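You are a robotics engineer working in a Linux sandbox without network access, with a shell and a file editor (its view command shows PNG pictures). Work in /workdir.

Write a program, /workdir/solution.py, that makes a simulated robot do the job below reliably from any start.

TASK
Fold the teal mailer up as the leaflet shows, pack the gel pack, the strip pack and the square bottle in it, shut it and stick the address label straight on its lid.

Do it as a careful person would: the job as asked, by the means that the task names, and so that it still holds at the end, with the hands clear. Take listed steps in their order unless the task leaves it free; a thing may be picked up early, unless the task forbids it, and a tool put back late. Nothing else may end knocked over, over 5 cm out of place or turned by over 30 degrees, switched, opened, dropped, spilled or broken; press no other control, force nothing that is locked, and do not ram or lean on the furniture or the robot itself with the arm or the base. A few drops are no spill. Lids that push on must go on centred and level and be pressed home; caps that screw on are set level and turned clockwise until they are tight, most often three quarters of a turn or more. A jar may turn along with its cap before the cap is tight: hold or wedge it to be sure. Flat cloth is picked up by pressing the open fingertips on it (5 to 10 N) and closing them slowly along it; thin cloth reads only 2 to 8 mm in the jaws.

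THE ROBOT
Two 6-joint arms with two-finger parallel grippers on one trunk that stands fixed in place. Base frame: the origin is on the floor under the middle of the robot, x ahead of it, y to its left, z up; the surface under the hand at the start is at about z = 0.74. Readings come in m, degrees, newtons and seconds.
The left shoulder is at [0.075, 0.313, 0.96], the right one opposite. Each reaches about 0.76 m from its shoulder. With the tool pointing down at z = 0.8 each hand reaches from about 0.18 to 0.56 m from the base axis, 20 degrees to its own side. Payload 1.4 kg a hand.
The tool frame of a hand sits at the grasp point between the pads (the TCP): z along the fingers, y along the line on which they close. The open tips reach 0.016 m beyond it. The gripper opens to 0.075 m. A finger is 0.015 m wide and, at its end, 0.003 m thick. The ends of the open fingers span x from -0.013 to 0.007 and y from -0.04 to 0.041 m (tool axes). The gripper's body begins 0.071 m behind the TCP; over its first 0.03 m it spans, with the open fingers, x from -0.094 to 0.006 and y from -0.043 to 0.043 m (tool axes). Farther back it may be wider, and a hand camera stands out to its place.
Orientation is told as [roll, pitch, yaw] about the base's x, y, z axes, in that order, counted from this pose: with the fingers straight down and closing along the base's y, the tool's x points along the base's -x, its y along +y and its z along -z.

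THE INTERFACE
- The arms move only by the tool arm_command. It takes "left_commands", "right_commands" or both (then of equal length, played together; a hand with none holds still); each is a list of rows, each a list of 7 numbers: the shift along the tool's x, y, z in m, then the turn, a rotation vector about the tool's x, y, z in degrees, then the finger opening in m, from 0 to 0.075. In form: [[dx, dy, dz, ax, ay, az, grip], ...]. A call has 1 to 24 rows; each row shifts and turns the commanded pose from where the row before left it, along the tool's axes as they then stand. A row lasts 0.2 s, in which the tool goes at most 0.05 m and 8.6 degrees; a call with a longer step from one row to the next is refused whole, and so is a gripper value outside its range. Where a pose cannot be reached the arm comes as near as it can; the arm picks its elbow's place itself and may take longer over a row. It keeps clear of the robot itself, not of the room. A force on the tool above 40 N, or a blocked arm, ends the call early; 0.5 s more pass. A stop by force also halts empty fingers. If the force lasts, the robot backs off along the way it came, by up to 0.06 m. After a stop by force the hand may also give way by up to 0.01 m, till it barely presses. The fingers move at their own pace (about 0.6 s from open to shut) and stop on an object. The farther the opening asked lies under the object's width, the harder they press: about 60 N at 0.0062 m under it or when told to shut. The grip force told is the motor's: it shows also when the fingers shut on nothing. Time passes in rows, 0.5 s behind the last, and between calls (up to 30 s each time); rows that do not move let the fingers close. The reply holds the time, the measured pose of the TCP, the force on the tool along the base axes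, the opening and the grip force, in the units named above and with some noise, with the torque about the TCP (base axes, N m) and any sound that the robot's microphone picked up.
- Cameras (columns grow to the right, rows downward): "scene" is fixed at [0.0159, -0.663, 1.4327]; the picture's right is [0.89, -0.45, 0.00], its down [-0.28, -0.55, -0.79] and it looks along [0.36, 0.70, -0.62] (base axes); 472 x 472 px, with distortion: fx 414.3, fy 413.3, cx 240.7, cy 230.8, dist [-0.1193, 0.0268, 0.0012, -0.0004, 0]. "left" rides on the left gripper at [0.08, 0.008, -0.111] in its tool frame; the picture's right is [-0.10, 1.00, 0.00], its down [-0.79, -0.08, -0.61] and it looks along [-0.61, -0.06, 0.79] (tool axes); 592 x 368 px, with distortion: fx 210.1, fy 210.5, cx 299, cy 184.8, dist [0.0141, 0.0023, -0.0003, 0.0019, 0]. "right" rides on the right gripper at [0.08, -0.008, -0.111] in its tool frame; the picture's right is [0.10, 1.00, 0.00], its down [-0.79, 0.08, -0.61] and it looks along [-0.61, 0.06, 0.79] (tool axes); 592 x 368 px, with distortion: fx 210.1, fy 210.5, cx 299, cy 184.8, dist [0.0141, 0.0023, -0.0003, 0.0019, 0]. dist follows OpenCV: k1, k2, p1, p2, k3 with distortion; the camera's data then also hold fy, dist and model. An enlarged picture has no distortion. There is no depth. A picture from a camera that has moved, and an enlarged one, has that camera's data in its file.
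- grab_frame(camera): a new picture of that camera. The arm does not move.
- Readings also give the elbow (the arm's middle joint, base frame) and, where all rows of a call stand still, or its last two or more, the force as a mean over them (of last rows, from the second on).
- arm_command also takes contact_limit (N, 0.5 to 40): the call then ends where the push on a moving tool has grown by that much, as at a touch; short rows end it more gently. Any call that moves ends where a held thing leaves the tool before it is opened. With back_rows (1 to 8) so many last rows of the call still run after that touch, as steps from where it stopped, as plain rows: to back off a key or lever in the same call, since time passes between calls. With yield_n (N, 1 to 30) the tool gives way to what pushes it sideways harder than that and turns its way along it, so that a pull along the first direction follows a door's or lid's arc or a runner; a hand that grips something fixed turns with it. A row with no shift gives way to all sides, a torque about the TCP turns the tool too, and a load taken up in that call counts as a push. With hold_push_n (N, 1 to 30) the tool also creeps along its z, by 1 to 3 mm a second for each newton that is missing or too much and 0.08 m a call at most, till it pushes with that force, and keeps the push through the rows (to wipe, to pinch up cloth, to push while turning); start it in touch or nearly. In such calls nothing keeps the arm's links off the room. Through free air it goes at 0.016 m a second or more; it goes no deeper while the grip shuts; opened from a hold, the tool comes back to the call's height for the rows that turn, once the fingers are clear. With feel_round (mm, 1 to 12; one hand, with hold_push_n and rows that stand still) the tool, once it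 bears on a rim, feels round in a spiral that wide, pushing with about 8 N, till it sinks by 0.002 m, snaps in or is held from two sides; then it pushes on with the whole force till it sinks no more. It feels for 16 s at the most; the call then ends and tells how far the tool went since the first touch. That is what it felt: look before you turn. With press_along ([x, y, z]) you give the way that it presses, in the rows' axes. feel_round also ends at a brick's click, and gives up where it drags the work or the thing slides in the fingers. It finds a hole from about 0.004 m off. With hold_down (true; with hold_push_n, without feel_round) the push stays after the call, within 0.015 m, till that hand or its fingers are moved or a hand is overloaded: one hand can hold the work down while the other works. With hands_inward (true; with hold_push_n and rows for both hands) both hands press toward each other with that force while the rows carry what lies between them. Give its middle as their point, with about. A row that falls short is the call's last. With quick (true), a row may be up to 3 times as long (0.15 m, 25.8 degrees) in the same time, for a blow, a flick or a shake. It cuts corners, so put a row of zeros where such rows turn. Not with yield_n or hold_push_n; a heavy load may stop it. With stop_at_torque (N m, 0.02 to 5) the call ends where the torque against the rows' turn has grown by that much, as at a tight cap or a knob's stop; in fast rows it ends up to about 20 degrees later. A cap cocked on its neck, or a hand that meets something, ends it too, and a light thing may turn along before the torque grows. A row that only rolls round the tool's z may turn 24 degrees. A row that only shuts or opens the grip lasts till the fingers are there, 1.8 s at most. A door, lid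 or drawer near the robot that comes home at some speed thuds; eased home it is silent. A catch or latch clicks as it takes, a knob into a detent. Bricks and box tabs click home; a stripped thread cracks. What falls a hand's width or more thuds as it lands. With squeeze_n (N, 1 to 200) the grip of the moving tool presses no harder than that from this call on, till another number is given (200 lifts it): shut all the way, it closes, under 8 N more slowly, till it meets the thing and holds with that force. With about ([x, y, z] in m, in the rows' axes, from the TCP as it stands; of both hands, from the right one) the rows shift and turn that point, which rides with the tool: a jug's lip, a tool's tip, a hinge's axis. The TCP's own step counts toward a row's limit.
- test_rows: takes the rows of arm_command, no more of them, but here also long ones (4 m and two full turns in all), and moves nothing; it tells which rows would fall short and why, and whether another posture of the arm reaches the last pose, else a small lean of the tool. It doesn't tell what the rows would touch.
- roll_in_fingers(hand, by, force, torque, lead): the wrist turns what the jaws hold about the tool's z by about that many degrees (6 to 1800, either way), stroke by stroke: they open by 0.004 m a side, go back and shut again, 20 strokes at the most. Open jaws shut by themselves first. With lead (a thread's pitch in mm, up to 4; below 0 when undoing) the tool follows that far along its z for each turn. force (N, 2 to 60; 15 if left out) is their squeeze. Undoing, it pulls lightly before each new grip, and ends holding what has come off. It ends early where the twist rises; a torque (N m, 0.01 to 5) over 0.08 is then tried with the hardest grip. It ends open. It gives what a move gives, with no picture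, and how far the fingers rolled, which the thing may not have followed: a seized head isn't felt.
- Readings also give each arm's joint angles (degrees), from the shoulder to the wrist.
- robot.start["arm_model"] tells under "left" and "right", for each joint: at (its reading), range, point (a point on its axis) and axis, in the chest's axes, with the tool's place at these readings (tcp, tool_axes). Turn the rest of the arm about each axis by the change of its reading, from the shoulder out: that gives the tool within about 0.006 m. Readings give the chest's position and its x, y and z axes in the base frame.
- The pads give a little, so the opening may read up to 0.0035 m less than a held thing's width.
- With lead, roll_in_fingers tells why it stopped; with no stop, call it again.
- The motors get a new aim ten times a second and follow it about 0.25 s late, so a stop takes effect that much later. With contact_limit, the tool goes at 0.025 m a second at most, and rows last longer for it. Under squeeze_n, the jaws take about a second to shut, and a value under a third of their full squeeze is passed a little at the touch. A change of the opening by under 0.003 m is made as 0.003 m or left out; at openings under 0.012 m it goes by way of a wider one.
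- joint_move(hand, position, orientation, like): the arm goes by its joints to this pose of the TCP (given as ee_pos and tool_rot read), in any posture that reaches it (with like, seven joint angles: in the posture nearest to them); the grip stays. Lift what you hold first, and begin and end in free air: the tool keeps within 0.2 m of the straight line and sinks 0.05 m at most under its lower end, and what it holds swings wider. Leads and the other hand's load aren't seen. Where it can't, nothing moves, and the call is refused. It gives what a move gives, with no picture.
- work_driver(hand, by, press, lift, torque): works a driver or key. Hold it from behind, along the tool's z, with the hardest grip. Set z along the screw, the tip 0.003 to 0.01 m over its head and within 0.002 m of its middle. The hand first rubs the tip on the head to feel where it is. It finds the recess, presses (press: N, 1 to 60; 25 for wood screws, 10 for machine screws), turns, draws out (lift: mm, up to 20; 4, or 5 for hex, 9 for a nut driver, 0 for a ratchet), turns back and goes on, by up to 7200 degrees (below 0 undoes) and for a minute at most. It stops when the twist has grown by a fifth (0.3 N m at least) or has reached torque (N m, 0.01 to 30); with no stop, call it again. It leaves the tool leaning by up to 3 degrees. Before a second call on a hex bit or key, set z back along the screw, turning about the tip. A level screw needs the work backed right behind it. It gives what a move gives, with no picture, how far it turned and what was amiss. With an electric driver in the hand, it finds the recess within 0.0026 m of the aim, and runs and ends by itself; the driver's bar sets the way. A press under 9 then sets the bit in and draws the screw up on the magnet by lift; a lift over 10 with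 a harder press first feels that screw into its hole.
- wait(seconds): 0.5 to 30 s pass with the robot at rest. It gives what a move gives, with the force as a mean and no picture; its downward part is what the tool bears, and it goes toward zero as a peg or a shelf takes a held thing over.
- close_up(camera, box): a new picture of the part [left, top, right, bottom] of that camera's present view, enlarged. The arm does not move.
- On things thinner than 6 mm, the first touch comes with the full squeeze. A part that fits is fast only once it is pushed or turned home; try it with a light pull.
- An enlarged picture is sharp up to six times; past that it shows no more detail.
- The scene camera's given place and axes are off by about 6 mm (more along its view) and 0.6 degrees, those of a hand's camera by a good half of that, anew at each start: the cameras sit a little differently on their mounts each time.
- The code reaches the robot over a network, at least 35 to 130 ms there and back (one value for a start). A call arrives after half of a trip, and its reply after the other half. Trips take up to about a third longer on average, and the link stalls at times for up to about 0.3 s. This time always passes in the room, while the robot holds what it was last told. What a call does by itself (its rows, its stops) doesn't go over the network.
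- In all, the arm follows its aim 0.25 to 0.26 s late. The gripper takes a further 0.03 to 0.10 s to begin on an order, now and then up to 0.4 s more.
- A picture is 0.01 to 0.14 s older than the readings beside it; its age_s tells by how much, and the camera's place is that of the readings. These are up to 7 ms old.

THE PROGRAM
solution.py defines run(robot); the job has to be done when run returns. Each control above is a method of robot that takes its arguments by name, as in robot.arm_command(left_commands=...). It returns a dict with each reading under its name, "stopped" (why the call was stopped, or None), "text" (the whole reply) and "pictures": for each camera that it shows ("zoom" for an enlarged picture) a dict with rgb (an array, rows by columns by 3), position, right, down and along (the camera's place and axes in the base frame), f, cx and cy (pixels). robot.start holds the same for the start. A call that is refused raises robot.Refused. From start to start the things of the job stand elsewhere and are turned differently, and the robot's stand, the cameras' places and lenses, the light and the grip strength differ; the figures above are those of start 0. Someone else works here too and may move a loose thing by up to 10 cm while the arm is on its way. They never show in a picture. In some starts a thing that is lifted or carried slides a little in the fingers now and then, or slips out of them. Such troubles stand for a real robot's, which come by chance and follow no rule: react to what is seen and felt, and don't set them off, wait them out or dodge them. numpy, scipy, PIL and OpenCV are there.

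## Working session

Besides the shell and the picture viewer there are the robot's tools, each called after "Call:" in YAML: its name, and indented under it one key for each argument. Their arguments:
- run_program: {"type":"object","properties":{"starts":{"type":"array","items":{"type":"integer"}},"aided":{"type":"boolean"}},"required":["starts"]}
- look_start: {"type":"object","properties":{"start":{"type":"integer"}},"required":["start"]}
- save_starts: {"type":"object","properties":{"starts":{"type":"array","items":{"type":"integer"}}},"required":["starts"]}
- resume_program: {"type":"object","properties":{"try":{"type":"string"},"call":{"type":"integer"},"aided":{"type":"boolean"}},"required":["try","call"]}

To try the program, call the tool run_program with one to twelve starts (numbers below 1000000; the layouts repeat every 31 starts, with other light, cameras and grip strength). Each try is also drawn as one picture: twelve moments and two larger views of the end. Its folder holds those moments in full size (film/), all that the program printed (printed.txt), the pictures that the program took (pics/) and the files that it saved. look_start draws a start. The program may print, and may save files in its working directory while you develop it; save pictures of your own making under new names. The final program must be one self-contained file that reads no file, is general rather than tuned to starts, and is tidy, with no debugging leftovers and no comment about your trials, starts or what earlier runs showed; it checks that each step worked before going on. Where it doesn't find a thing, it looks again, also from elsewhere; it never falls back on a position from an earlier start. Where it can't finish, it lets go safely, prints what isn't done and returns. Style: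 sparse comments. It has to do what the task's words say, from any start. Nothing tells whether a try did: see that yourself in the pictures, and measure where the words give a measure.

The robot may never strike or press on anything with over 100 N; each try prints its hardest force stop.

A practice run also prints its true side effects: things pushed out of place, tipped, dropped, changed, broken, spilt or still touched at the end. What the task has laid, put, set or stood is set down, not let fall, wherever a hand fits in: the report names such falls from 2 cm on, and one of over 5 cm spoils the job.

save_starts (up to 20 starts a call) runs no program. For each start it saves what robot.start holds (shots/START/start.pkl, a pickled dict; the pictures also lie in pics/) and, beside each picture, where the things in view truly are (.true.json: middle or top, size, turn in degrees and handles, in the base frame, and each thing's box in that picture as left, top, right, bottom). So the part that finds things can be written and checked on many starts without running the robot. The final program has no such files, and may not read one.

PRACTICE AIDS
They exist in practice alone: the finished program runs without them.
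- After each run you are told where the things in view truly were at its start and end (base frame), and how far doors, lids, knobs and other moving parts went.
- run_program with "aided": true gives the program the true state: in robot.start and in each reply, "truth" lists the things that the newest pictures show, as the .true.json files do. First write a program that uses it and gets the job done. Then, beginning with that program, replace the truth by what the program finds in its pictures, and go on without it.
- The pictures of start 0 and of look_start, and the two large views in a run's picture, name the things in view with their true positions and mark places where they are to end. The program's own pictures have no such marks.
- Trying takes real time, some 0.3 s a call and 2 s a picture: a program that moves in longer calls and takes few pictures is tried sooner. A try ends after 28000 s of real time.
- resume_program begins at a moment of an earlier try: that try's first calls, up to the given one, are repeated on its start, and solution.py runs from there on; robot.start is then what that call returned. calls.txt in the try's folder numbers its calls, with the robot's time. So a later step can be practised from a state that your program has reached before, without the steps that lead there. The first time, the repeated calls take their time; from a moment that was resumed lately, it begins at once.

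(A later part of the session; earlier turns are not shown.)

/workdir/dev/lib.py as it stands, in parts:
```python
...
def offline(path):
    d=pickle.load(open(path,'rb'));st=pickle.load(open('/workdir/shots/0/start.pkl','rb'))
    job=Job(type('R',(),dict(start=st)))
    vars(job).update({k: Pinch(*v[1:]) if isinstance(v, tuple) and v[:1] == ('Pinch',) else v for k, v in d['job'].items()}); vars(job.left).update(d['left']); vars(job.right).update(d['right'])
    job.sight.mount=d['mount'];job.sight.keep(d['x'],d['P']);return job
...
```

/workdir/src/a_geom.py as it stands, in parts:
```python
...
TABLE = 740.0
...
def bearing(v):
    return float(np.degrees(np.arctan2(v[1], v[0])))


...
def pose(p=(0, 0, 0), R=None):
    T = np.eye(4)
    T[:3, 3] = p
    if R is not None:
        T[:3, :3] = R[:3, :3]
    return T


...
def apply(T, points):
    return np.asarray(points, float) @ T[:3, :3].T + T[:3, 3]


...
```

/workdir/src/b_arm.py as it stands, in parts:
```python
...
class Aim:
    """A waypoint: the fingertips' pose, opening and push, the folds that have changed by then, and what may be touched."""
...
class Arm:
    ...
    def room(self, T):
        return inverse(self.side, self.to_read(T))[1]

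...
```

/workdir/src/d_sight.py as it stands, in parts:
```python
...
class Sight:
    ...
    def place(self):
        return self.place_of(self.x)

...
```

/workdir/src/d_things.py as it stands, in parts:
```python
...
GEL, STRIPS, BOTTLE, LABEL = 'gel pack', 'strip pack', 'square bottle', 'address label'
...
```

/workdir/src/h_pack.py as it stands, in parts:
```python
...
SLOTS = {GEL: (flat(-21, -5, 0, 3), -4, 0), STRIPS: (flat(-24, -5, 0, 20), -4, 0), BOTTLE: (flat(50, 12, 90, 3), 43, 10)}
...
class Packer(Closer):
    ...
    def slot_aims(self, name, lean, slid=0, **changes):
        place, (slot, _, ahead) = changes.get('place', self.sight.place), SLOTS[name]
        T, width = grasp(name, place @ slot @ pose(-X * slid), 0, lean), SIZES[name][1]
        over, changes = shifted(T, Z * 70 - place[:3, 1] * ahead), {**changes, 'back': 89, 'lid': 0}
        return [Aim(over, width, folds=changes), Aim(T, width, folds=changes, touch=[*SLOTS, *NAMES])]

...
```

View /workdir/pics/m.png

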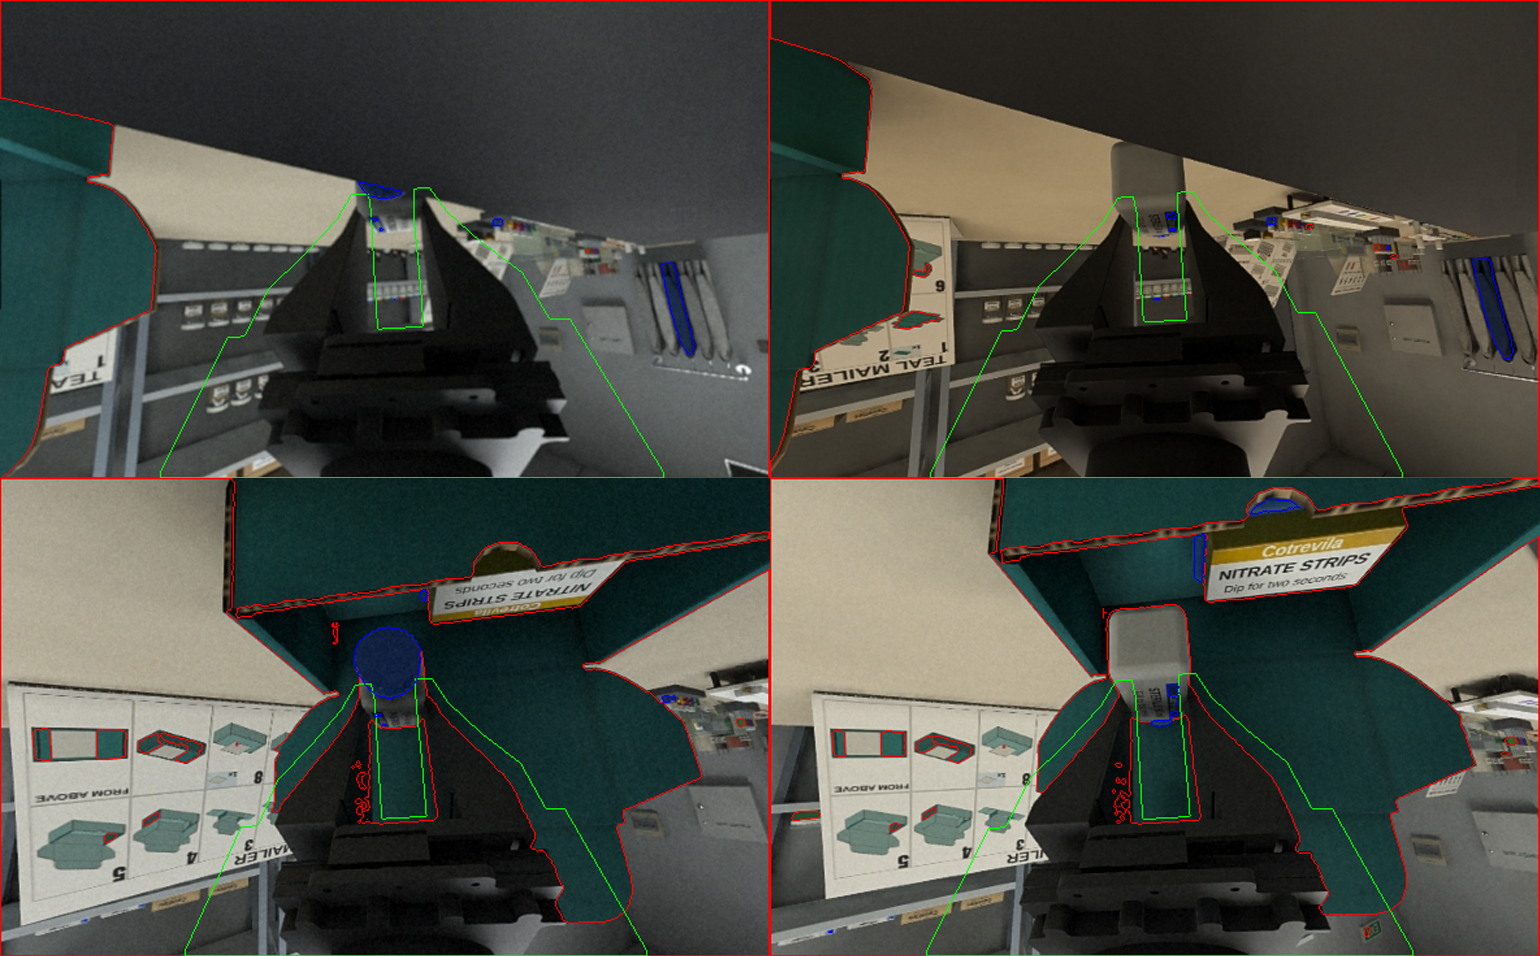

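```bash
cd /workdir; cat > /tmp/v.py <<'E'
exec(open('/workdir/dev/lib.py').read())
for s in (17,22,16,13,28):
    job=offline(f'/workdir/runs/094_start{s}/state_tray.pkl'); arm=job.left
    print(s,job.sight.place[:2,3],bearing(job.sight.place[:,0]))
    for name,lean in ((BOTTLE,43),(GEL,-4)):
      over=job.slot_aims(name,lean)[0].T; slot=SLOTS[name][0]
      for yy in (-28,0):
        way=[pose(apply(job.sight.place,(x,y,over[2,3]-TABLE)),over) for x,y in ((-265,50),(-230,(50+yy)/2),(-190,yy),(-120,yy),(-50,yy),(slot[0,3],yy))]
        R=job.room([{arm:Aim(T,30,folds={'back':89,'lid':0})} for T in way+[over]])
        print(name,yy,'reach',R[:,0].round(),'trunk',R[:,2].round(),'casing',R[:,3].round())
E
python3 /tmp/v.py; grep -n "\[42[0-9]\]\|^42[0-9]" runs/094_start22/calls.txt | cut -c1-260; grep -h "out of reach" runs/091_start*/log.txt | cut -c1-200 | head
```

```text
17 [380.4  10.3] -48.388415122839
square bottle -28 reach [21. 13.  3.  8. 11.  8. 15.] trunk [ -6.  -6.  -6.   0.  38. 102. 129.] casing [50. 50. 50. 50. 50. 50. 25.]
square bottle 0 reach [21. 18. 12. 15. 17. 13. 15.] trunk [ -6.  -6.  -6.  16.  58. 123. 129.] casing [50. 50. 50. 32. 32. 32. 25.]
gel pack -28 reach [39. 41. 39. 33. 23. 18. 17.] trunk [ 33.  28.  25.  70. 116. 135. 152.] casing [31. 10. 36. 36. 36. 36. 13.]
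gel pack 0 reach [39. 41. 39. 33. 23. 17. 17.] trunk [ 33.  38.  45.  91. 137. 156. 152.] casing [31. 10.  8.  8.  8.  8. 13.]
22 [379.  13.] -49.2224546115056
square bottle -28 reach [21. 15.  5.  9. 12. 14. 20.] trunk [ -6.  -6.  -6.  -1.  36.  99. 126.] casing [50. 50. 50. 50. 50. 50. 25.]
square bottle 0 reach [21. 21. 13. 16. 18. 19. 20.] trunk [ -6.  -6.  -6.  14.  56. 120. 126.] casing [50. 50. 50. 32. 32. 32. 25.]
gel pack -28 reach [40. 45. 43. 37. 27. 22. 21.] trunk [ 35.  28.  25.  70. 115. 133. 151.] casing [31. 10. 36. 36. 36. 36. 13.]
gel pack 0 reach [40. 45. 43. 36. 27. 21. 21.] trunk [ 35.  39.  46.  91. 136. 155. 151.] casing [31. 10.  8.  8.  8.  8. 13.]
16 [386.8  13.7] -50.17853150523945
square bottle -28 reach [20. 22. 10. 14. 16. 17. 23.] trunk [ -6.  -6.  -6.   3.  42. 104. 131.] casing [50. 50. 50. 50. 50. 50. 25.]
square bottle 0 reach [20. 27. 19. 21. 22. 22. 23.] trunk [ -6.  -6.  -6.  21.  62. 125. 131.] casing [50. 50. 50. 32. 32. 32. 25.]
gel pack -28 reach [42. 46. 45. 38. 29. 23. 22.] trunk [ 46.  38.  34.  78. 122. 141. 158.] casing [31. 10. 36. 36. 36. 36. 13.]
gel pack 0 reach [42. 46. 44. 38. 28. 22. 22.] trunk [ 46.  49.  55.  99. 144. 162. 158.] casing [31. 10.  8.  8.  8.  8. 13.]
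13 [400.8   8.1] -54.228983623219605
square bottle -28 reach [21. 29. 20. 21. 22. 20. 25.] trunk [ -2.  -6.  -6.  13.  50. 106. 135.] casing [50. 50. 50. 50. 50. 50. 25.]
square bottle 0 reach [21. 29. 29. 28. 27. 24. 25.] trunk [ -2.  -2.  -0.  33.  72. 129. 135.] casing [50. 50. 50. 32. 32. 32. 25.]
gel pack -28 reach [45. 44. 42. 35. 24. 18. 17.] trunk [ 74.  63.  55.  95. 135. 152. 170.] casing [31. 10. 36. 36. 36. 36. 13.]
gel pack 0 reach [45. 43. 41. 34. 23. 17. 17.] trunk [ 74.  74.  77. 117. 158. 175. 170.] casing [31. 10.  8.  8.  8.  8. 13.]
28 [435.4 -14.8] -55.90813303544017
square bottle -28 reach [28. 36. 33. 32. 32.  9. 14.] trunk [ 28.  17.   9.  43.  81. 136. 166.] casing [50. 50. 50. 50. 50. 50. 25.]
square bottle 0 reach [28. 36. 41. 38. 37. 14. 14.] trunk [ 28.  27.  28.  65. 104. 159. 166.] casing [50. 50. 50. 32. 32. 32. 25.]
gel pack -28 reach [ 41.  39.  37.  28.  14.  -1. -10.] trunk [114. 101.  92. 130. 169. 185. 204.] casing [31. 10. 36. 36. 36. 36. 13.]
gel pack 0 reach [ 41.  39.  36.  27.  12. -11. -10.] trunk [114. 113. 115. 153. 192. 209. 204.] casing [31. 10.  8.  8.  8.  8. 13.]
420:420 662.7 s arm_command
421:421 664.9 s arm_command
422:422 665.9 s arm_command
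423:423 666.0 s close_up
424:424 666.0 s grab_frame
425:425 666.3 s grab_frame
426:426 668.0 s arm_command
427:427 668.8 s joint_move
428:428 674.7 s arm_command
429:429 676.1 s arm_command
[150]    ! arm_command  ["left hand out of reach, approached as far as the arm can: row 2 (row 2: the arm would meet the robot's body; short by 0.004 m and 3.0 degrees)"]
[92]    ! arm_command  ["right hand out of reach, approached as far as the arm can: row 2 (row 2: the arm would meet the robot's body; short by 0.006 m and 0.0 degrees)"]
```

```bash
cd /workdir; cat > /tmp/v.py <<'E'
exec(open('/workdir/dev/lib.py').read())
for s in (22,28):
    job=offline(f'/workdir/runs/094_start{s}/state_tray.pkl'); arm=job.left
    print(s,job.sight.place[:2,3],bearing(job.sight.place[:,0]))
    name=BOTTLE
    over=job.slot_aims(name,43)[0].T; slot=SLOTS[name][0]
    for lw,yy,dz in ((43,0,0),(30,-5,12),(25,-10,15),(20,-15,18),(25,-10,40),(30,-5,40),(30,0,20)):
        o2=job.slot_aims(name,lw)[0].T
        way=[pose(apply(job.sight.place,(x,y,over[2,3]-TABLE+dz)),o2) for x,y in ((-265,50),(-230,(50+yy)/2),(-190,yy),(-120,yy),(-50,yy),(slot[0,3],yy))]
        R=job.room([{arm:Aim(T,30,folds={'back':89,'lid':0})} for T in way+[over]])
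        print(lw,yy,dz,'reach',R[:,0].round(),'trunk',R[:,2].round(),'casing',R[:,3].round())
E
python3 /tmp/v.py; cat src/j_label.py
```

```text
22 [379.  13.] -49.2224546115056
43 0 0 reach [21. 21. 13. 16. 18. 19. 20.] trunk [ -6.  -6.  -6.  14.  56. 120. 126.] casing [50. 50. 50. 32. 32. 32. 25.]
30 -5 12 reach [25. 32. 25. 25. 25. 19. 20.] trunk [ 30.  31.  36.  53.  83. 139. 126.] casing [50. 50. 50. 16. 16. 16. 25.]
25 -10 15 reach [27. 33. 28. 27. 27. 18. 20.] trunk [ 35.  35.  38.  67.  94. 148. 126.] casing [50. 50. 50. 13. 13. 12. 25.]
20 -15 18 reach [29. 34. 30. 29. 29. 18. 20.] trunk [ 40.  38.  40.  80. 106. 157. 126.] casing [50. 50. 50. 10. 10. 10. 25.]
25 -10 40 reach [32. 37. 28. 27. 27. 13. 20.] trunk [ 51.  51.  53.  89. 113. 161. 126.] casing [50. 50. 50. 50. 50. 50. 25.]
30 -5 40 reach [30. 34. 25. 25. 25. 13. 20.] trunk [ 48.  49.  53.  77. 103. 153. 126.] casing [50. 50. 50. 50. 50. 50. 25.]
30 0 20 reach [26. 33. 26. 26. 26. 18. 20.] trunk [ 34.  38.  43.  61.  91. 146. 126.] casing [50. 50. 50. 18. 18. 18. 25.]
28 [435.4 -14.8] -55.90813303544017
43 0 0 reach [28. 36. 41. 38. 37. 14. 14.] trunk [ 28.  27.  28.  65. 104. 159. 166.] casing [50. 50. 50. 32. 32. 32. 25.]
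30 -5 12 reach [37. 42. 47. 43. 34. -9. 14.] trunk [ 65.  63.  63.  92. 125. 177. 166.] casing [50. 50. 50. 16. 16. 16. 25.]
25 -10 15 reach [ 41.  45.  47.  41.  32. -12.  14.] trunk [ 80.  77.  76. 102. 134. 184. 166.] casing [50. 50. 50. 13. 13. 12. 25.]
20 -15 18 reach [ 44.  48.  45.  39.  30. -17.  14.] trunk [ 96.  91.  89. 114. 144. 192. 166.] casing [50. 50. 50. 10. 10. 10. 25.]
25 -10 40 reach [ 44.  46.  41.  36.  27. -20.  14.] trunk [101.  98.  97. 120. 149. 195. 166.] casing [50. 50. 50. 50. 50. 50. 25.]
30 -5 40 reach [ 41.  46.  43.  38.  29. -17.  14.] trunk [ 87.  85.  85. 110. 140. 188. 166.] casing [50. 50. 50. 50. 50. 50. 25.]
30 0 20 reach [ 38.  44.  48.  42.  33. -11.  14.] trunk [ 71.  70.  71. 100. 133. 183. 166.] casing [50. 50. 50. 18. 18. 18. 25.]


# ---------------------------------------------------------------- the label
# Its frame: y runs from the edge that stands off the feeder to the top of the text.

LABEL_PLACE = flat(20, 0, 0, 58.5)
LABEL_CORNERS = np.array([(46, -46, 0), (46, 46, 0), (-46, 46, 0), (-46, -46, 0)], float)
DIAGONAL, ACROSS = unit((-1, 1, 0)), unit((1, 1, 0))
SHUT_BOX = np.vstack([block((-99.8, 99.8), (-55.5, 55.5), (0,)), block((-99.8, 99.8), (-52.5, 55.5), (59.5,))])


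def along_outline(corners, count=14):
    return np.vstack([np.linspace(a, b, count + 2)[1:-1] for a, b in zip(corners, np.roll(corners, -1, 0))])


def filled(mask):
    """The largest part of a mask, without its holes."""
    out = np.zeros(mask.shape, 'u1')
    contours = cv2.findContours(mask.astype('u1'), cv2.RETR_EXTERNAL, cv2.CHAIN_APPROX_NONE)[0]
    return cv2.drawContours(out, sorted(contours, key=cv2.contourArea)[-1:], -1, 1, -1)


def label_pixels(shot, expected):
    """The bright patch at and round the place where the label is expected."""
    core, near = (np.zeros(shot.light.shape, 'u1') for _ in range(2))
    for mask, scale in ((core, 0.7), (near, 1.7)):
        corners = apply(expected, LABEL_CORNERS * scale)
        cv2.fillConvexPoly(mask, np.clip(shot.project(corners), -2000, 2000).astype('i4'), 1)
    white = shot.kinds['white'] & (shot.masked < 0.5)
    if (white & (core > 0)).sum() < 0.3 * core.sum() + 1:
        return core * 0
    bright = cv2.blur(shot.light, (3, 3)) > 0.8 * np.percentile(shot.light[white & (core > 0)], 70)
    patch = shot.kinds['white'] & morph(morph(bright, cv2.MORPH_OPEN, 2), cv2.MORPH_CLOSE, 17) & (near > 0)
    count, parts = cv2.connectedComponents(morph(patch, cv2.MORPH_OPEN, 13).astype('u1'))
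    return filled(parts == 1 + np.bincount(parts[core > 0], minlength=count + 1)[1:].argmax())


def fit_outline(views, outline, spread):
    """Values that lay an outline on the masks' borders in the views (shot, mask, hidden), and the share that agrees."""
    fields = [cv2.blur(cv2.distanceTransform(1 - mask, cv2.DIST_L2, 5) - cv2.distanceTransform(mask, cv2.DIST_L2, 5), (3, 3))
              for _, mask, _ in views]

    def misses(u):
        points = outline(u * spread)
        return np.concatenate([sample(field, shot.project(points)) * apply(inv(shot.T), points)[:, 2] / shot.picture['f']
                               for (shot, _, _), field in zip(views, fields)])

    u = np.zeros(len(spread))
    for reach in (16, 12, 8, 6, 4, 3, 2, 1.5, 1.5):
        shown = np.concatenate([shot.within(uv) & (sample(hidden, uv) < 0.5)
                                for shot, _, hidden in views for uv in [shot.project(outline(u * spread))]])
        r, J = misses(u), slopes(misses, u)
        w = shown / (1 + (r / reach) ** 2) ** 2 / reach ** 2
        u = u - np.linalg.solve(np.eye(len(u)) + J.T @ (J * w[:, None]), u + J.T @ (w * r))
    return u * spread, (abs(misses(u))[shown] < 2).sum() / max(shown.sum(), len(shown) / 2)


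def drooping(points, along, across):
    """Points of the label where it hangs from its first corner."""
    return points - Z * (along * (points @ DIAGONAL / 130 + 0.5) ** 2 + across * (points @ ACROSS / 65) ** 2)[:, None]


class Corner:
    """A pinch on the right corner of the label's free edge."""
    AT = vec(33, -31, 0)

    def __init__(self, flip, slant, bend, slope):
        self.flip, self.slant, self.bend, self.slope = flip, slant, bend, slope
        self.ahead = vec(-sin(slant), cos(slant), 0)
        self.local = pose(self.AT, np.c_[np.cross(flip * Z, self.ahead), flip * Z, self.ahead])

    def lifting(self, label, bend, shift, grip=0):
        """The corner bent up, and moved along and off the label."""
        return Aim(label @ pose((0, *shift)) @ about(self.AT + Y * 16, X * -bend) @ self.local, grip, touch=(LABEL,))

    def reaching(self, label, back):
        """The open fingers level with the label's free edge."""
        aim = self.lifting(label, self.bend, (-16 * (1 - cos(self.bend)), -16 * sin(self.bend) + 3), 28)
        aim.T = shifted(aim.T, label[:3, :3] @ self.ahead * -back)
        return aim

    def peeling(self, label):
        return [self.lifting(label, bend, shift) for bend, shift in ((45, (0, 3)), (55, (10, 22)), (55, (25, 50)), (50, (30, 85)))]

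    def over(self, lid, height):
        """The held label's pose, with the pinch this high over its place and the drooping top edge level."""
        return shifted(lid, Z * height) @ about(self.AT, X * -self.slope) @ about(self.AT, Y * 5)


class Labeller(Packer):
    # Over the lid: the left fingertips' x, y and height, and the hand's yaw and lean.
    VIEWS = (20, 0, 170, 90, 22), (-90, 10, 150, 70, 25)
    LAID = 9

    def on_lid(self, x, y, z, yaw, lean, toward=0, press=0):
        return Aim(self.sight.place @ hand((x, y, z), yaw, lean, toward), 0, -Z * press, touch=NAMES)

    def box_in(self, shot):
        """Where the shut mailer stands by one picture, and the share of its outline that agrees."""
        place = self.sight.place
        rim = along_outline(SHUT_BOX[cv2.convexHull(shot.project(apply(place, SHUT_BOX)).astype('f4'), returnPoints=False)[:, 0]])
        hidden = np.maximum(shot.masked, morph(shot.label, cv2.MORPH_DILATE, 9))
        mask = filled(morph(shot.card + shot.label > 0, cv2.MORPH_CLOSE, 13))
        values, share = fit_outline([(shot, mask, hidden)], lambda v: apply(place @ flat(*v), rim), vec(8, 8, 4, 1.5))
        return place @ flat(*values), share

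    def watch(self, label):
        """Two pictures of the shut mailer from above; each camera's pose is put right by the mailer's outline."""
        def viewing(*values):
            return [{self.left: self.on_lid(*values)}]

        shots, places = [], []
        for view in self.VIEWS:
            self.travel(self.left, self.plan_scenes(viewing, view, (20, 15, 20, 20, 15))[0][self.left], rest=2)
            shot = self.sight.zoom('left', apply(self.sight.place, np.vstack([SHUT_BOX, SHUT_BOX * (0.8, 1, 2)])), 14)
            self.finder.sort_pixels(shot)
            keep_shots(self, 'watch', [shot])
            shot.label = label_pixels(shot, self.sight.place @ LABEL_PLACE if label is None else label)
            place, share = self.box_in(shot)
            log('box', share, (inv(self.sight.place) @ place)[:3, 3], bearing((inv(self.sight.place) @ place)[:, 0]))
            if share < 0.4:
                return None
            shots.append(shot)
            places.append(place)
        self.sight.expect_place(blend(*places, 0.5), 2)
        for shot, place in zip(shots, places):
            shot.T = self.sight.place @ inv(place) @ shot.T
        return shots

    def watch_box(self, label=None):
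        for _ in range(3):
            shots = self.watch(label)
            if shots:
                return shots
            self.sight.expect_place(self.covering([self.sight.shoot('left'), self.sight.shoot('scene')]), 6)
        raise Failure('the mailer does not look shut')

    def lid_angle(self, shots):
        """The fold of the lid at which its print looks alike from both sides."""
        def likeness(angle):
            points = apply(self.lid_frame(angle), block(np.arange(-92, -25, 0.7), np.arange(135, 210, 0.7), (-HALF,)))
            return np.corrcoef([sample(shot.light, shot.project(points)) for shot in shots])[0, 1]

        return max(range(60, 100), key=likeness)

    def press_lid(self, x, most):
        """Presses on the lid near its front edge, rocking a little, till it is down."""
        arm = self.right

        def pressing(yaw, lean, toward):
            return [{arm: self.on_lid(x, -34, z, yaw, lean, toward, press)} for z, press in ((115, 0), (85, 0), (59.5, 5))]

        above, near, down = (scene[arm] for scene in self.plan_scenes(pressing, (90, 12, 180), (60, 12, 60)))
        self.travel(arm, above, near)
        self.go(arm, down, speed=30, rest=2)
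        for press in np.linspace(7, most, 3):
            if arm.at[2, 3] > TABLE + 62:
                self.go(arm, *[Aim(shifted(down.T, self.way(d)), 0, -Z * press * share) for d, share in (
                    (X * 9, 0.5), (X * -9, 1), (Y * 9, 0.5), (Y * -6, 1), (Y * 0, 1))], speed=40, rest=3)
                snap(self, 'repress', ('left',), arm=arm)
        self.go(arm, down, rest=10)
        self.go(arm, near, above, speed=60)
        self.park(arm)

    def make_sure_shut(self):
        for x, most in ((0, 12), (-45, 15), (45, 18), (0, 22), (None, None)):
            angle = self.lid_angle(self.watch_box())
            log('lid', angle, ang('lid'))
            if angle > 90:
                return
            if x is None or angle < 68:
                raise Failure('the lid does not go down')
            self.park(self.left)
            self.press_lid(x, most)

    def label_in(self, shots, expected, spread):
        """The corners of the label as the pictures show it, or None."""
        def shaped(points, v):
            return apply(expected @ about(Corner.AT, v[3:6]) @ pose(v[:3]), drooping(points, *v[6:]))

        rim = along_outline(LABEL_CORNERS)
        values, share = fit_outline([(shot, shot.label, shot.masked) for shot in shots], lambda v: shaped(rim, v), spread)
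        log('label', share, values)
        return shaped(LABEL_CORNERS, values) if share > 0.55 else None

    def label_error(self, corners):
        """The corners' offsets from their places on the lid, and the label's turn against its place."""
        seen = apply(inv(self.sight.place @ LABEL_PLACE), corners)
        return seen - LABEL_CORNERS, bearing((np.sum(LABEL_CORNERS * seen), np.cross(LABEL_CORNERS, seen)[:, 2].sum()))

    def spot_label(self):
        arm = self.right
        for _ in range(3):
            old = self.places[LABEL]
            ahead = bearing(old[:3, 3] - (60, -300, 0))
            self.travel(arm, Aim(in_reach(arm, hand(old[:3, 3] + Z * 70, ahead, 8)), 75), rest=2)
            shots = [self.glance(arm)]
            keep_shots(self, 'feeder', shots)
            if not self.find(LABEL, shots, old):
                self.seek(arm, LABEL)
            elif np.linalg.norm((self.places[LABEL] - old)[:3, 3]) < 30:
                return self.places[LABEL]
        raise Failure('the label is not to be seen')

    def peel_label(self):
        arm, label, lid = self.right, self.spot_label(), self.sight.place @ LABEL_PLACE

        def labelling(*stance):
            corner = Corner(*stance)
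            laid = corner.over(lid, self.LAID) @ corner.local
            return [{arm: aim} for aim in (corner.reaching(label, 45), corner.reaching(label, 0), corner.peeling(label)[-1],
                                           Aim(shifted(laid, Z * 90), 0), Aim(laid, 0, touch=NAMES),
                                           Aim(backed(laid, 35), 12, touch=NAMES))]

        corner = Corner(*self.plan(labelling, (25, 32, 28), (30, 12, 18), SIGNS[1]))
        self.travel(arm, corner.reaching(label, 45), rest=2)
        self.go(arm, corner.reaching(label, 0), speed=60, rest=2)
        snap(self, 'reached', ('right',), arm=arm)
        self.go(arm, corner.lifting(label, corner.bend, (0, -3)), rest=3)
        self.go(arm, *corner.peeling(label), speed=30)
        hover = corner.over(lid, 35 + 77 * sin(corner.slope)) @ corner.local
        self.go(arm, *joint_line(arm, arm.goal, shifted(hover, Z * 40)), hover, speed=100, rest=2)
        return corner

    def lay_label(self, corner):
        """Brings the label's top edge over its place, sets it down there and lowers the rest; False if none is held."""
        arm = self.right
        for left in range(5, -1, -1):
            held = arm.at @ inv(corner.local)
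            corners = self.label_in(self.watch_box(held @ about(Corner.AT, ACROSS * -12)), held, vec(8, 8, 5, 10, 10, 10, 15, 8))
            if corners is None:
                return False
            edge, pivot = corners[1:3].mean(0), apply(self.sight.place @ LABEL_PLACE, Y * 46)
            twist = np.degrees(np.cross(unit(corners[1] - corners[2]), self.way(X)))
            start = pose(pivot - edge) @ about(edge, twist) @ arm.at
            log('hover', self.label_error(corners)[0].ravel(), self.sight.place[:3, :3].T @ twist, label_truth(self))
            if not left or np.linalg.norm((pivot - edge)[:2]) < 2.5 and np.linalg.norm(twist) < 1.5 and edge[2] < pivot[2] + 18:
                break
            self.go(arm, shifted(start, Z * 11), speed=40, rest=2)
        save(self, 'hover')
        self.go(arm, shifted(start, Z * 6), start, speed=15, rest=1)
        snap(self, 'touch', ('left',), arm=arm); log(label_truth(self))
        x, y, z = self.sight.place[:3, :3].T @ (start[:3, 3] - pivot)
        reach = np.linspace(0, -1.5, 7) + np.hypot(y, z)
        swing = np.linspace(bearing((-y, z)), bearing((reach[-1], self.LAID)), 7)
        self.go(arm, *[pose(pivot + self.way((x, -r * cos(a), r * sin(a))), start) for r, a in zip(reach, swing)], speed=20, rest=2)
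        snap(self, 'laid', ('left',), arm=arm); log(label_truth(self))
        return True

    def release_label(self):
        arm, helper = self.right, self.left

        def pinning(yaw, lean, toward):
            return [{helper: self.on_lid(10, 8, z, yaw, lean, toward, press)} for z, press in ((95, 0), (66, 0), (58.5, 7))]

        above, near, pinned = (scene[helper] for scene in self.plan_scenes(pinning, (60, 22, 20), (50, 15, 50)))
        self.travel(helper, above, near)
        self.go(helper, pinned.T, pinned, speed=25, rest=1)
        self.go(arm, Aim(shifted(arm.goal, Z * 4), 12), rest=3)
        snap(self, 'open', ('left',), arm=arm)
        self.go(arm, backed(arm.goal, 35), speed=40)
        snap(self, 'out', ('left',), arm=arm); log(label_truth(self))
        self.go(arm, shifted(arm.goal, Z * 50))
        self.go(helper, pinned.T, above, speed=60)

    def smooth_label(self):
        """One hand holds the mailer down while the other strokes the label, from its middle outward."""
        arm, holder = self.right, self.left

        def stroking(lean, yaw, own_lean, toward):
            held = self.on_lid(-68, 0, 58.5, yaw, own_lean, toward, 11)
            return [{holder: held, arm: self.on_lid(x, y, 58.5, 90, lean, 180, 4)} for x, y in ((-20, 0), (60, 38), (60, -38))]

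        lean, *stance = self.plan(stroking, (15, 70, 28, 0), (12, 40, 12, 40))
        held = stroking(lean, *stance)[0][holder]
        self.travel(holder, Aim(shifted(held.T, Z * 35), 0), shifted(held.T, Z * 8))
        self.go(holder, held.T, held, speed=30)
        middle = self.on_lid(20, 0, 58.5, 90, lean, 180).T
        self.travel(arm, Aim(shifted(middle, Z * 35), 0))
        for s in (1, -1):
            self.go(arm, shifted(middle, Z * 8), middle, speed=50)
            lanes = [(20 + 40 * x * (-1) ** k, s * 12.5 * k) for k in range(4) for x in (1, -1)]
            self.go(arm, *[self.on_lid(x, y, 58.5, 90, lean, 180, 4) for x, y in [(20, 0)] + lanes], speed=50)
            snap(self, 'wiped', ('left',), arm=arm); log(label_truth(self))
            self.go(arm, arm.goal, shifted(arm.goal, Z * 25), speed=60)
        self.go(holder, held.T, shifted(held.T, Z * 35), speed=60)
        self.park(arm)

    def stick_label(self):
        for _ in range(3):
            if self.lay_label(self.peel_label()):
                break
            self.park(self.right)
        else:
            raise Failure('the label does not come off its feeder')
        self.release_label()
        self.smooth_label()
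        shots = self.watch_box()
        self.park(self.left)
        corners = self.label_in(shots, self.sight.place @ LABEL_PLACE, vec(6, 6, 1, 1, 1, 5, 1, 1))
        if corners is None:
            raise Failure('the label is not to be seen on the lid')
        offsets, skew = self.label_error(corners)
        log('done', offsets.mean(0), skew, self.lid_angle(shots), label_truth(self))
        if abs(skew) > 4 or np.linalg.norm(offsets.mean(0)) > 8:
            raise Failure(f'the label sits {np.linalg.norm(offsets.mean(0)):.0f} mm and {abs(skew):.0f} degrees off its place')


# ---------------------------------------------------------------- the job

class Job(Labeller):
    def stand_down(self):
        """Sets down what is carried, opens both hands and draws them back."""
        if self.carried:
            with suppress(Failure, self.robot.Refused):
                self.put_back(*self.carried)
        for arm in (self.left, self.right):
            with suppress(Failure, self.robot.Refused):
                self.go(arm, Aim(arm.at), Aim(arm.at, min(75, max(36, arm.width + 10))), rest=2, squeeze_n=200)
        for arm in (self.left, self.right):
            with suppress(Failure, self.robot.Refused):
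                self.go(arm, in_reach(arm, backed(arm.goal, 70)), speed=80)
                self.park(arm)

    def work(self):
        steps = [('find the things', self.survey), ('make room', self.make_room), ('fold the front wall', self.fold_front),
                 ('fold the back wall', self.fold_back), ('fold the side walls', self.fold_sides), ('pack', self.fill),
                 ('fold the lid in', self.close), ('see that it is shut', self.make_sure_shut),
                 ('stick the label straight', self.stick_label)]
        for k, (_, step) in enumerate(steps):
            try:
                step()
                save(self, step.__name__)
            except (Failure, self.robot.Refused) as trouble:
                log(traceback.format_exc())
                print(f'Stopped: {trouble}. Not done: {", ".join(name for name, _ in steps[k:])}.')
                return self.stand_down()
        print('The mailer is folded, packed, shut and labelled.')


def run(robot):
    Job(robot).work()
```

```bash
cd /workdir; for s in 24 25 28 13 16; do echo "=== $s"; sed -n '/SAVED make_sure_shut/,$p' runs/094_start$s/log.txt | grep -v "File\|~~\|self\.\|step()\|raise\|Traceback\|plan viewing\| box " | cut -c1-230 | head -40; done
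```

```text
=== 24
[594] SAVED make_sure_shut
[596] find address label 0.99 at [ 360.7 -398.6   75. ] off [-9.3 -9.6] -1.0
[596] plan labelling [ 1. 39. 44. 46.] [ 1. 29.  1. 50. 50. 50.] 2.12 0r.trunk=1 1r.trunk=10 5r.reach[  26.   31.  174.  -82.   16. -116.]=1
[599] reached [0.362, -0.005, 0.741] -93.0 t0 tL=81 wL=103 iL=98 oL=90 beL=90 feL=90 lid=91 back=91 flap=88 | r at [406.6 -22.6  77. ] goal [409.  -21.1  78. ] F [-0.2  1.7  0. ] w 27.9
[607] label 0.0 [-0. -0.  0. -0.  0.  0. -0. -0.]
[611] missed address label 0.39
[618] missed address label 0.23
<run_path>.Failure: the address label is not to be seen

[624] real 2042.25 cpu 43.23
=== 25
[579] SAVED make_sure_shut
[581] find address label 0.66 at [ 623.  -501.8   75. ] off [10.   1.2] 1.6
[581] plan labelling [-1. -5. 27. 28.] [ 1. 63. 19. 50. 50. 50.] 0.66 2r.reach[-24.  43.  71.  29.  17. 118.]=1
[585] reached [0.373, -0.013, 0.741] -94.0 t0 tL=81 wL=103 iL=99 oL=90 beL=90 feL=90 lid=91 back=91 flap=88 | r at [513.2 255.1  78.8] goal [512.7 254.3  78. ] F [ 0.5  3.  -2. ] w 27.8
[593] label 0.0 [-0. -0.  0.  0.  0.  0. -0. -0.]
[596] missed address label 0.03
[603] missed address label 0.16
<run_path>.Failure: the address label is not to be seen

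[609] real 1893.94 cpu 48.4
=== 28
[567] SAVED make_sure_shut
[569] find address label 0.98 at [ 468.3 -453.7   75. ] off [ 6.3 -2.7] -0.6
[569] plan labelling [ 1. 28. 33. 35.] [ 4. 35. 26. 50. 50. 50.] 0.32 
[572] reached [0.392, -0.006, 0.741] -90.0 t0 tL=80 wL=103 iL=99 oL=90 beL=90 feL=90 lid=91 back=91 flap=88 | r at [484.9  42.5  75.6] goal [486.8  42.9  78. ] F [0.2 1.  0.2] w 27.6
[580] label 0.89 [ 2.8  6.   4.1 -6.6  1.2 -5.5 17.8  3.2]
[585] label 0.88 [ 1.1  4.1  4.3 -5.4  1.4 -5.8 20.2  3.5]
[585] SAVED hover
[587] touch [0.392, -0.006, 0.741] -90.0 t0 tR=82 wR=103 lid=91 iR=97 feR=90 tL=80 oR=90 beR=90 flap=88 front=89 | r at [ 52.9 -10.7 116.9] goal [ 52.9 -11.1 116.2] F [ 1.1 -1.3  1.4] w 0.0
[589] laid [0.392, -0.006, 0.741] -90.0 t0 tR=82 feR=90 wR=103 iR=97 oR=90 lid=91 front=89 flap=88 beR=90 tL=80 | r at [ 52.5 -32.5  68.8] goal [ 52.9 -33.2  67.4] F [-1.6  1.7 -0.2] w 0.0
[589] plan pinning [60. 22. 20.] [ 48.  94. 127.  50.  50.  44.] 0.0 
[593] open [0.392, -0.006, 0.741] -90.0 t0 lid=91 tR=82 feR=90 wR=103 back=91 iR=97 oR=90 flap=88 front=89 beR=90 | r at [ 53.8 -33.2  72.1] goal [ 52.9 -33.2  71.4] F [ 0.  -0.6 -0.1] w 12.0
[595] out [0.392, -0.006, 0.741] -90.0 t0 lid=91 back=91 flap=88 feR=90 front=89 tR=82 wR=103 iR=97 oR=90 wL=103 | r at [ 73.4 -61.8  81.5] goal [ 71.8 -58.3  86.9] F [ 1.3 -1.3  1.1] w 12.0
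[597] plan stroking [18. 80. 31.  9.] [ 39.  87. 112.  50.  50.  19.] 0.0 
[604] wiped [0.392, -0.006, 0.741] -90.0 t0 tL=80 wL=103 iL=99 oL=90 feL=90 beL=90 tR=82 wR=103 lid=92 beR=90 | r at [42.4 36.  60.5] goal [60.  37.5 58.5] F [ 4.1  0.4 -3. ] w 0.0
[609] wiped [0.392, -0.006, 0.741] -90.0 t0 tL=80 wL=103 iL=99 oL=90 tR=82 wR=103 feL=90 beL=90 feR=90 iR=97 | r at [ 48.3 -31.7  57.6] goal [ 60.  -37.5  58.5] F [ 3.5 -0.3 -0.6] w 0.0
[617] label 1.0 [ 1.   2.9 -0.4  1.6 -0.1 -3.7 -0.3  0.1]
[617] SAVED stick_label
[617] real 1998.69 cpu 47.47
=== 13
[566] SAVED make_sure_shut
[568] find address label 0.98 at [ 410.3 -433.1   75. ] off [8.3 4.9] 0.4
[568] plan labelling [ 1. 33. 30. 39.] [ 3. 32. 25. 50. 50. 50.] 0.51 5r.reach[  28.   34.  172.  -86.    9. -112.]=3
[571] reached [0.377, -0.012, 0.741] -91.0 t0 tL=81 wL=103 iL=98 oL=90 beL=90 feL=90 lid=91 back=91 flap=88 front=89 | r at [464.1   5.   74.5] goal [466.5   5.4  78. ] F [0.2 0.2 0.5] w 28.1
[579] label 0.89 [ 2.1  2.9  4.5 -6.2  0.5  0.2 16.1  3.1]
[584] label 0.76 [ 0.3 -0.   4.3 -5.4  1.5 -0.6 18.8  2.7]
[584] SAVED hover
[586] touch [0.377, -0.012, 0.741] -91.0 t0 tR=80 wR=103 lid=91 iR=99 oR=90 feR=90 tL=81 beR=90 flap=88 front=89 wL=103 | r at [ 53.4  -3.7 115.7] goal [ 53.5  -5.1 116.3] F [ 1.7 -2.   1.4] w 0.0
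[588] laid [0.38, -0.009, 0.741] -91.0 t0 tR=80 feR=90 wR=103 iR=99 oR=90 lid=91 flap=88 front=89 beR=90 tL=81 back=91 | r at [ 52.5 -27.6  68.8] goal [ 53.5 -29.1  67.4] F [-0.5  0.7 -0.3] w 0.0
[588] plan pinning [60. 22. 20.] [ 51.  94. 110.  50.  50.  42.] 0.0 
[592] open [0.38, -0.009, 0.741] -91.0 t0 lid=91 tR=80 feR=90 wR=103 iR=99 back=91 oR=90 flap=88 front=89 beR=90 wL=103 | r at [ 53.9 -29.1  70.2] goal [ 53.5 -29.1  71.4] F [ 1.1 -1.2  0.3] w 12.2
[594] out [0.38, -0.009, 0.741] -91.0 t0 lid=91 back=91 flap=88 front=89 tR=80 feR=90 wR=103 iR=99 oR=90 wL=103 beR=90 | r at [ 71.6 -52.4  90.9] goal [ 72.4 -53.   88.6] F [ 3.  -3.1  2.7] w 12.2
[596] plan stroking [18. 80. 31.  9.] [42. 87. 95. 50. 50. 19.] 0.0 
[603] wiped [0.38, -0.009, 0.741] -91.0 t0 tL=81 wL=103 iL=98 oL=90 tR=80 feL=90 wR=103 beL=90 beR=90 lid=91 iR=99 | r at [44.3 34.1 59.7] goal [60.  37.5 58.5] F [ 3.8  0.9 -2.2] w 0.0
[608] wiped [0.38, -0.009, 0.741] -91.0 t0 tL=81 wL=103 iL=98 oL=90 tR=80 wR=103 feL=90 feR=90 beL=90 iR=99 lid=91 | r at [ 47.7 -29.6  56.8] goal [ 60.  -37.5  58.5] F [ 3.3 -0.3  0. ] w 0.0
[616] label 1.0 [ 2.8  2.2 -0.5  1.7 -0.3 -3.2 -0.4 -0.2]
[616] SAVED stick_label
[616] real 2035.67 cpu 41.75
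=== 16
[630] SAVED make_sure_shut
[632] find address label 1.0 at [ 591.3 -375.4   75. ] off [ 5.3 -2.4] 1.0
[632] plan labelling [-1. -5. 27. 29.] [ 3. 64. 20. 50. 50. 50.] 0.27 2r.reach[-12.  28.  95.  18.  15. 114.]=3
[635] reached [0.384, -0.009, 0.741] -93.0 t0 tL=80 wL=103 iL=99 oL=90 beL=90 feL=90 lid=91 back=91 flap=88 | r at [397.1 211.7  78.5] goal [397.7 212.8  78. ] F [ 0.   4.6 -2.5] w 27.7
[643] label 0.87 [-3.9 -3.6 -0.6  3.5 -1.3 -4.8 13.8  2.9]
[648] label 0.95 [-3.7 -3.5  0.   4.  -1.6 -3.9 13.8  2.9]
[648] SAVED hover
[650] touch [0.384, -0.009, 0.741] -93.0 t0 tR=80 wR=103 feR=90 iR=100 lid=91 oR=90 flap=88 front=89 tL=80 back=91 | r at [ 58.2 -17.8  94.4] goal [ 57.5 -17.7  95.7] F [0.2 0.1 0.2] w 0.0
[652] laid [0.384, -0.009, 0.741] -93.0 t0 tR=80 feR=90 wR=103 iR=100 oR=90 lid=91 flap=88 front=89 tL=80 back=91 | r at [ 58.3 -26.8  63.9] goal [ 57.5 -25.7  67.4] F [ 0.1 -1.1  1. ] w 0.0
[652] plan pinning [53. 25. 10.] [ 52.  92. 122.  50.  50.  14.] 0.09 
[656] open [0.384, -0.009, 0.741] -93.0 t0 lid=91 tR=80 feR=90 wR=103 iR=100 back=91 oR=90 flap=88 front=89 wL=103 | r at [ 59.6 -26.1  69.1] goal [ 57.5 -25.7  71.4] F [ 0.1 -1.5  0.2] w 12.1
[658] out [0.384, -0.009, 0.741] -93.0 t0 lid=91 back=91 flap=88 front=89 feR=90 tR=80 wR=103 iR=100 wL=103 oR=90 | r at [ 57.7 -57.3  86.5] goal [ 57.1 -56.3  88.4] F [ 0.1 -1.1  0.7] w 12.1
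[660] plan stroking [18. 80. 31.  9.] [49. 87. 89. 50. 50. 19.] 0.0 
[668] wiped [0.384, -0.009, 0.741] -93.0 t0 tL=80 wL=103 iL=99 oL=90 tR=80 beL=90 feL=90 wR=103 lid=91 iR=100 | r at [44.3 30.4 60. ] goal [60.  37.5 58.5] F [ 4.1  1.3 -2. ] w 0.0
[674] wiped [0.384, -0.008, 0.741] -93.0 t0 tL=80 wL=103 iL=99 oL=90 tR=80 wR=103 beL=90 feL=90 feR=90 iR=100 | r at [ 47.6 -30.9  57.8] goal [ 60.  -37.5  58.5] F [ 3.3 -0.2 -1.1] w 0.0
[682] label 1.0 [ 1.5  0.5 -0.1  2.1 -0.5 -3.6 -0.5  0. ]
[682] SAVED stick_label
[682] real 2257.72 cpu 78.36
```

```bash
cd /workdir; for s in 28 13 16; do echo "=== $s"; sed -n '/SAVED make_sure_shut/,$p' runs/094_start$s/log.txt | grep -v "reached\|touch \[\|laid \[\|open \[\|out \[\|wiped \[\|plan \| box \|label 0\|label 1\|SAVED" | cut -c1-260; done; grep -n "def label_truth" -A14 dev/devtools.py; ls runs/094_start24 runs/094_start25 | grep "s[56]..\_\|shots_[56]"; grep "!" runs/094_start24/log.txt | cut -c1-200;  grep "!" runs/094_start25/log.txt | cut -c1-200
```

```text
=== 28
[617] real 1998.69 cpu 47.47
=== 13
[616] real 2035.67 cpu 41.75
=== 16
[682] real 2257.72 cpu 78.36
131:def label_truth(job):
132-    t, m = SPY.fresh.get('address label'), SPY.truth.get('teal mailer lid')
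133-    if not t: return 'no label'
134-    b = SPY.truth['teal mailer']
135-    return f"TRUE label {t['centre']} {t['yaw']} t{t['tilt']} {t['foot_top_z']} lid {m['centre']} {m.get('yaw')} {m['now']} box {b['centre']} {b['yaw']}"
136-def tab(job, arm, s, tag):
137-    job.sight.shoot(arm.name); f = true_folds(False); o, t, i = (f.get((n, s), 0) for n in ('outer', 'top', 'inner'))
138-    B = inv(job.sight.place); T = sided(s, B @ arm.at)
139-    log('tab', tag, f'o{o:.1f} t{t:.1f} i{i:.1f} x{98.3 + 58 * cos(o) + 6.7 * cos(o + t) + 57 * cos(o + t + i):.2f}', 'at', T[:3, 3], f'roll {np.degrees(np.arcsin(T[0, 2])):.1f}', 'F', B[:3, :3] @ arm.force * (s, 1, 1), f'w{arm.width:.1f}', 'tilt', SPY.truth['teal mailer']['tilt'], job.body.clicks)
140-def in_box():
141-    m = SPY.truth['teal mailer']; B = inv(flat(m['centre'][0] * 1000, m['centre'][1] * 1000, m['yaw']))
142-    return ' '.join(f"{n[:3]}{apply(B, np.array(t['centre']) * 1000).round()}{wrap(t['yaw'] - m['yaw'], 90):.0f}" for n, t in SPY.fresh.items() if n in SLOTS)
143-#END
s501_wing50.jpg
s503_squeezed.jpg
s512_wing16.jpg
s517_wing30.jpg
s521_wing50.jpg
s523_squeezed.jpg
s527_wing.jpg
s529_ajar.jpg
s537_flap16.jpg
s544_flap25.jpg
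s547_flap35.jpg
s549_flap40.jpg
s554_corner.jpg
s557_wing.jpg
s559_lid28.jpg
s561_lid36.jpg
s563_lid44.jpg
s565_lid52.jpg
s567_lid58.jpg
s569_lid64.jpg
s572_lid69.jpg
s574_down69.jpg
s576_down72.jpg
s578_down81.jpg
s580_down90.jpg
s582_down90.jpg
s585_free.jpg
s586_free.jpg
s599_reached.jpg
shots_592_watch.pkl
shots_594_watch.pkl
shots_596_feeder.pkl
shots_605_watch.pkl
shots_607_watch.pkl
shots_611_feeder.pkl
shots_618_lost.pkl
s501_wing50.jpg
s503_squeezed.jpg
s507_wing.jpg
s509_ajar.jpg
s517_flap16.jpg
s527_flap25.jpg
s531_flap35.jpg
s534_flap40.jpg
s539_corner.jpg
s542_wing.jpg
s544_lid28.jpg
s546_lid36.jpg
s548_lid44.jpg
s550_lid52.jpg
s552_lid58.jpg
s554_lid64.jpg
s557_lid69.jpg
s559_down69.jpg
s561_down72.jpg
s563_down81.jpg
s565_down90.jpg
s567_down90.jpg
s570_free.jpg
s571_free.jpg
s585_reached.jpg
shots_577_watch.pkl
shots_579_watch.pkl
shots_581_feeder.pkl
shots_591_watch.pkl
shots_593_watch.pkl
shots_596_feeder.pkl
shots_603_lost.pkl
[125]    ! arm_command stopped in row 3 (right hand): the force on the tool passed its limit  []
[143]    ! arm_command stopped in row 2 (right hand): the force on the tool passed its limit  []
[201]    ! arm_command  ["left hand out of reach, approached as far as the arm can: row 2 (row 2: the arm would meet the robot's body; short by 0.004 m and 3.0 degrees)"]
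[202]    ! arm_command  ["left hand out of reach, approached as far as the arm can: row 1 (row 1: the arm would meet the robot's body; short by 0.003 m and 1.0 degrees)"]
[280]    ! arm_command stopped in row 7 (right hand): the held thing left the tool; the comma []
[290]    ! arm_command  ['heard: click, click']
[292]    ! arm_command stopped in row 11 (right hand): the held thing left the tool; the comm []
[368]    ! arm_command stopped in row 7 (left hand): the held thing left the tool; the comman []
[377]    ! arm_command  ['heard: click, click']
[380]    ! arm_command stopped in row 9 (left hand): the held thing left the tool; the comman []
[550]    ! arm_command stopped in row 3 (right hand): the held thing left the tool; the comma []
[570]    ! arm_command stopped in row 1 (right hand): the held thing left the tool; the comma []
[236]    ! arm_command stopped in row 7 (right hand): the held thing left the tool; the comma []
[243]    ! arm_command stopped in row 7 (right hand): the held thing left the tool; the comma ['heard: click, click']
[321]    ! arm_command stopped in row 7 (left hand): the held thing left the tool; the comman []
[328]    ! arm_command stopped in row 8 (left hand): the held thing left the tool; the comman ['heard: click, click']
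[535]    ! arm_command stopped in row 3 (right hand): the held thing left the tool; the comma []
[555]    ! arm_command stopped in row 1 (right hand): the held thing left the tool; the comma []grep: warning: stray \ before _
```

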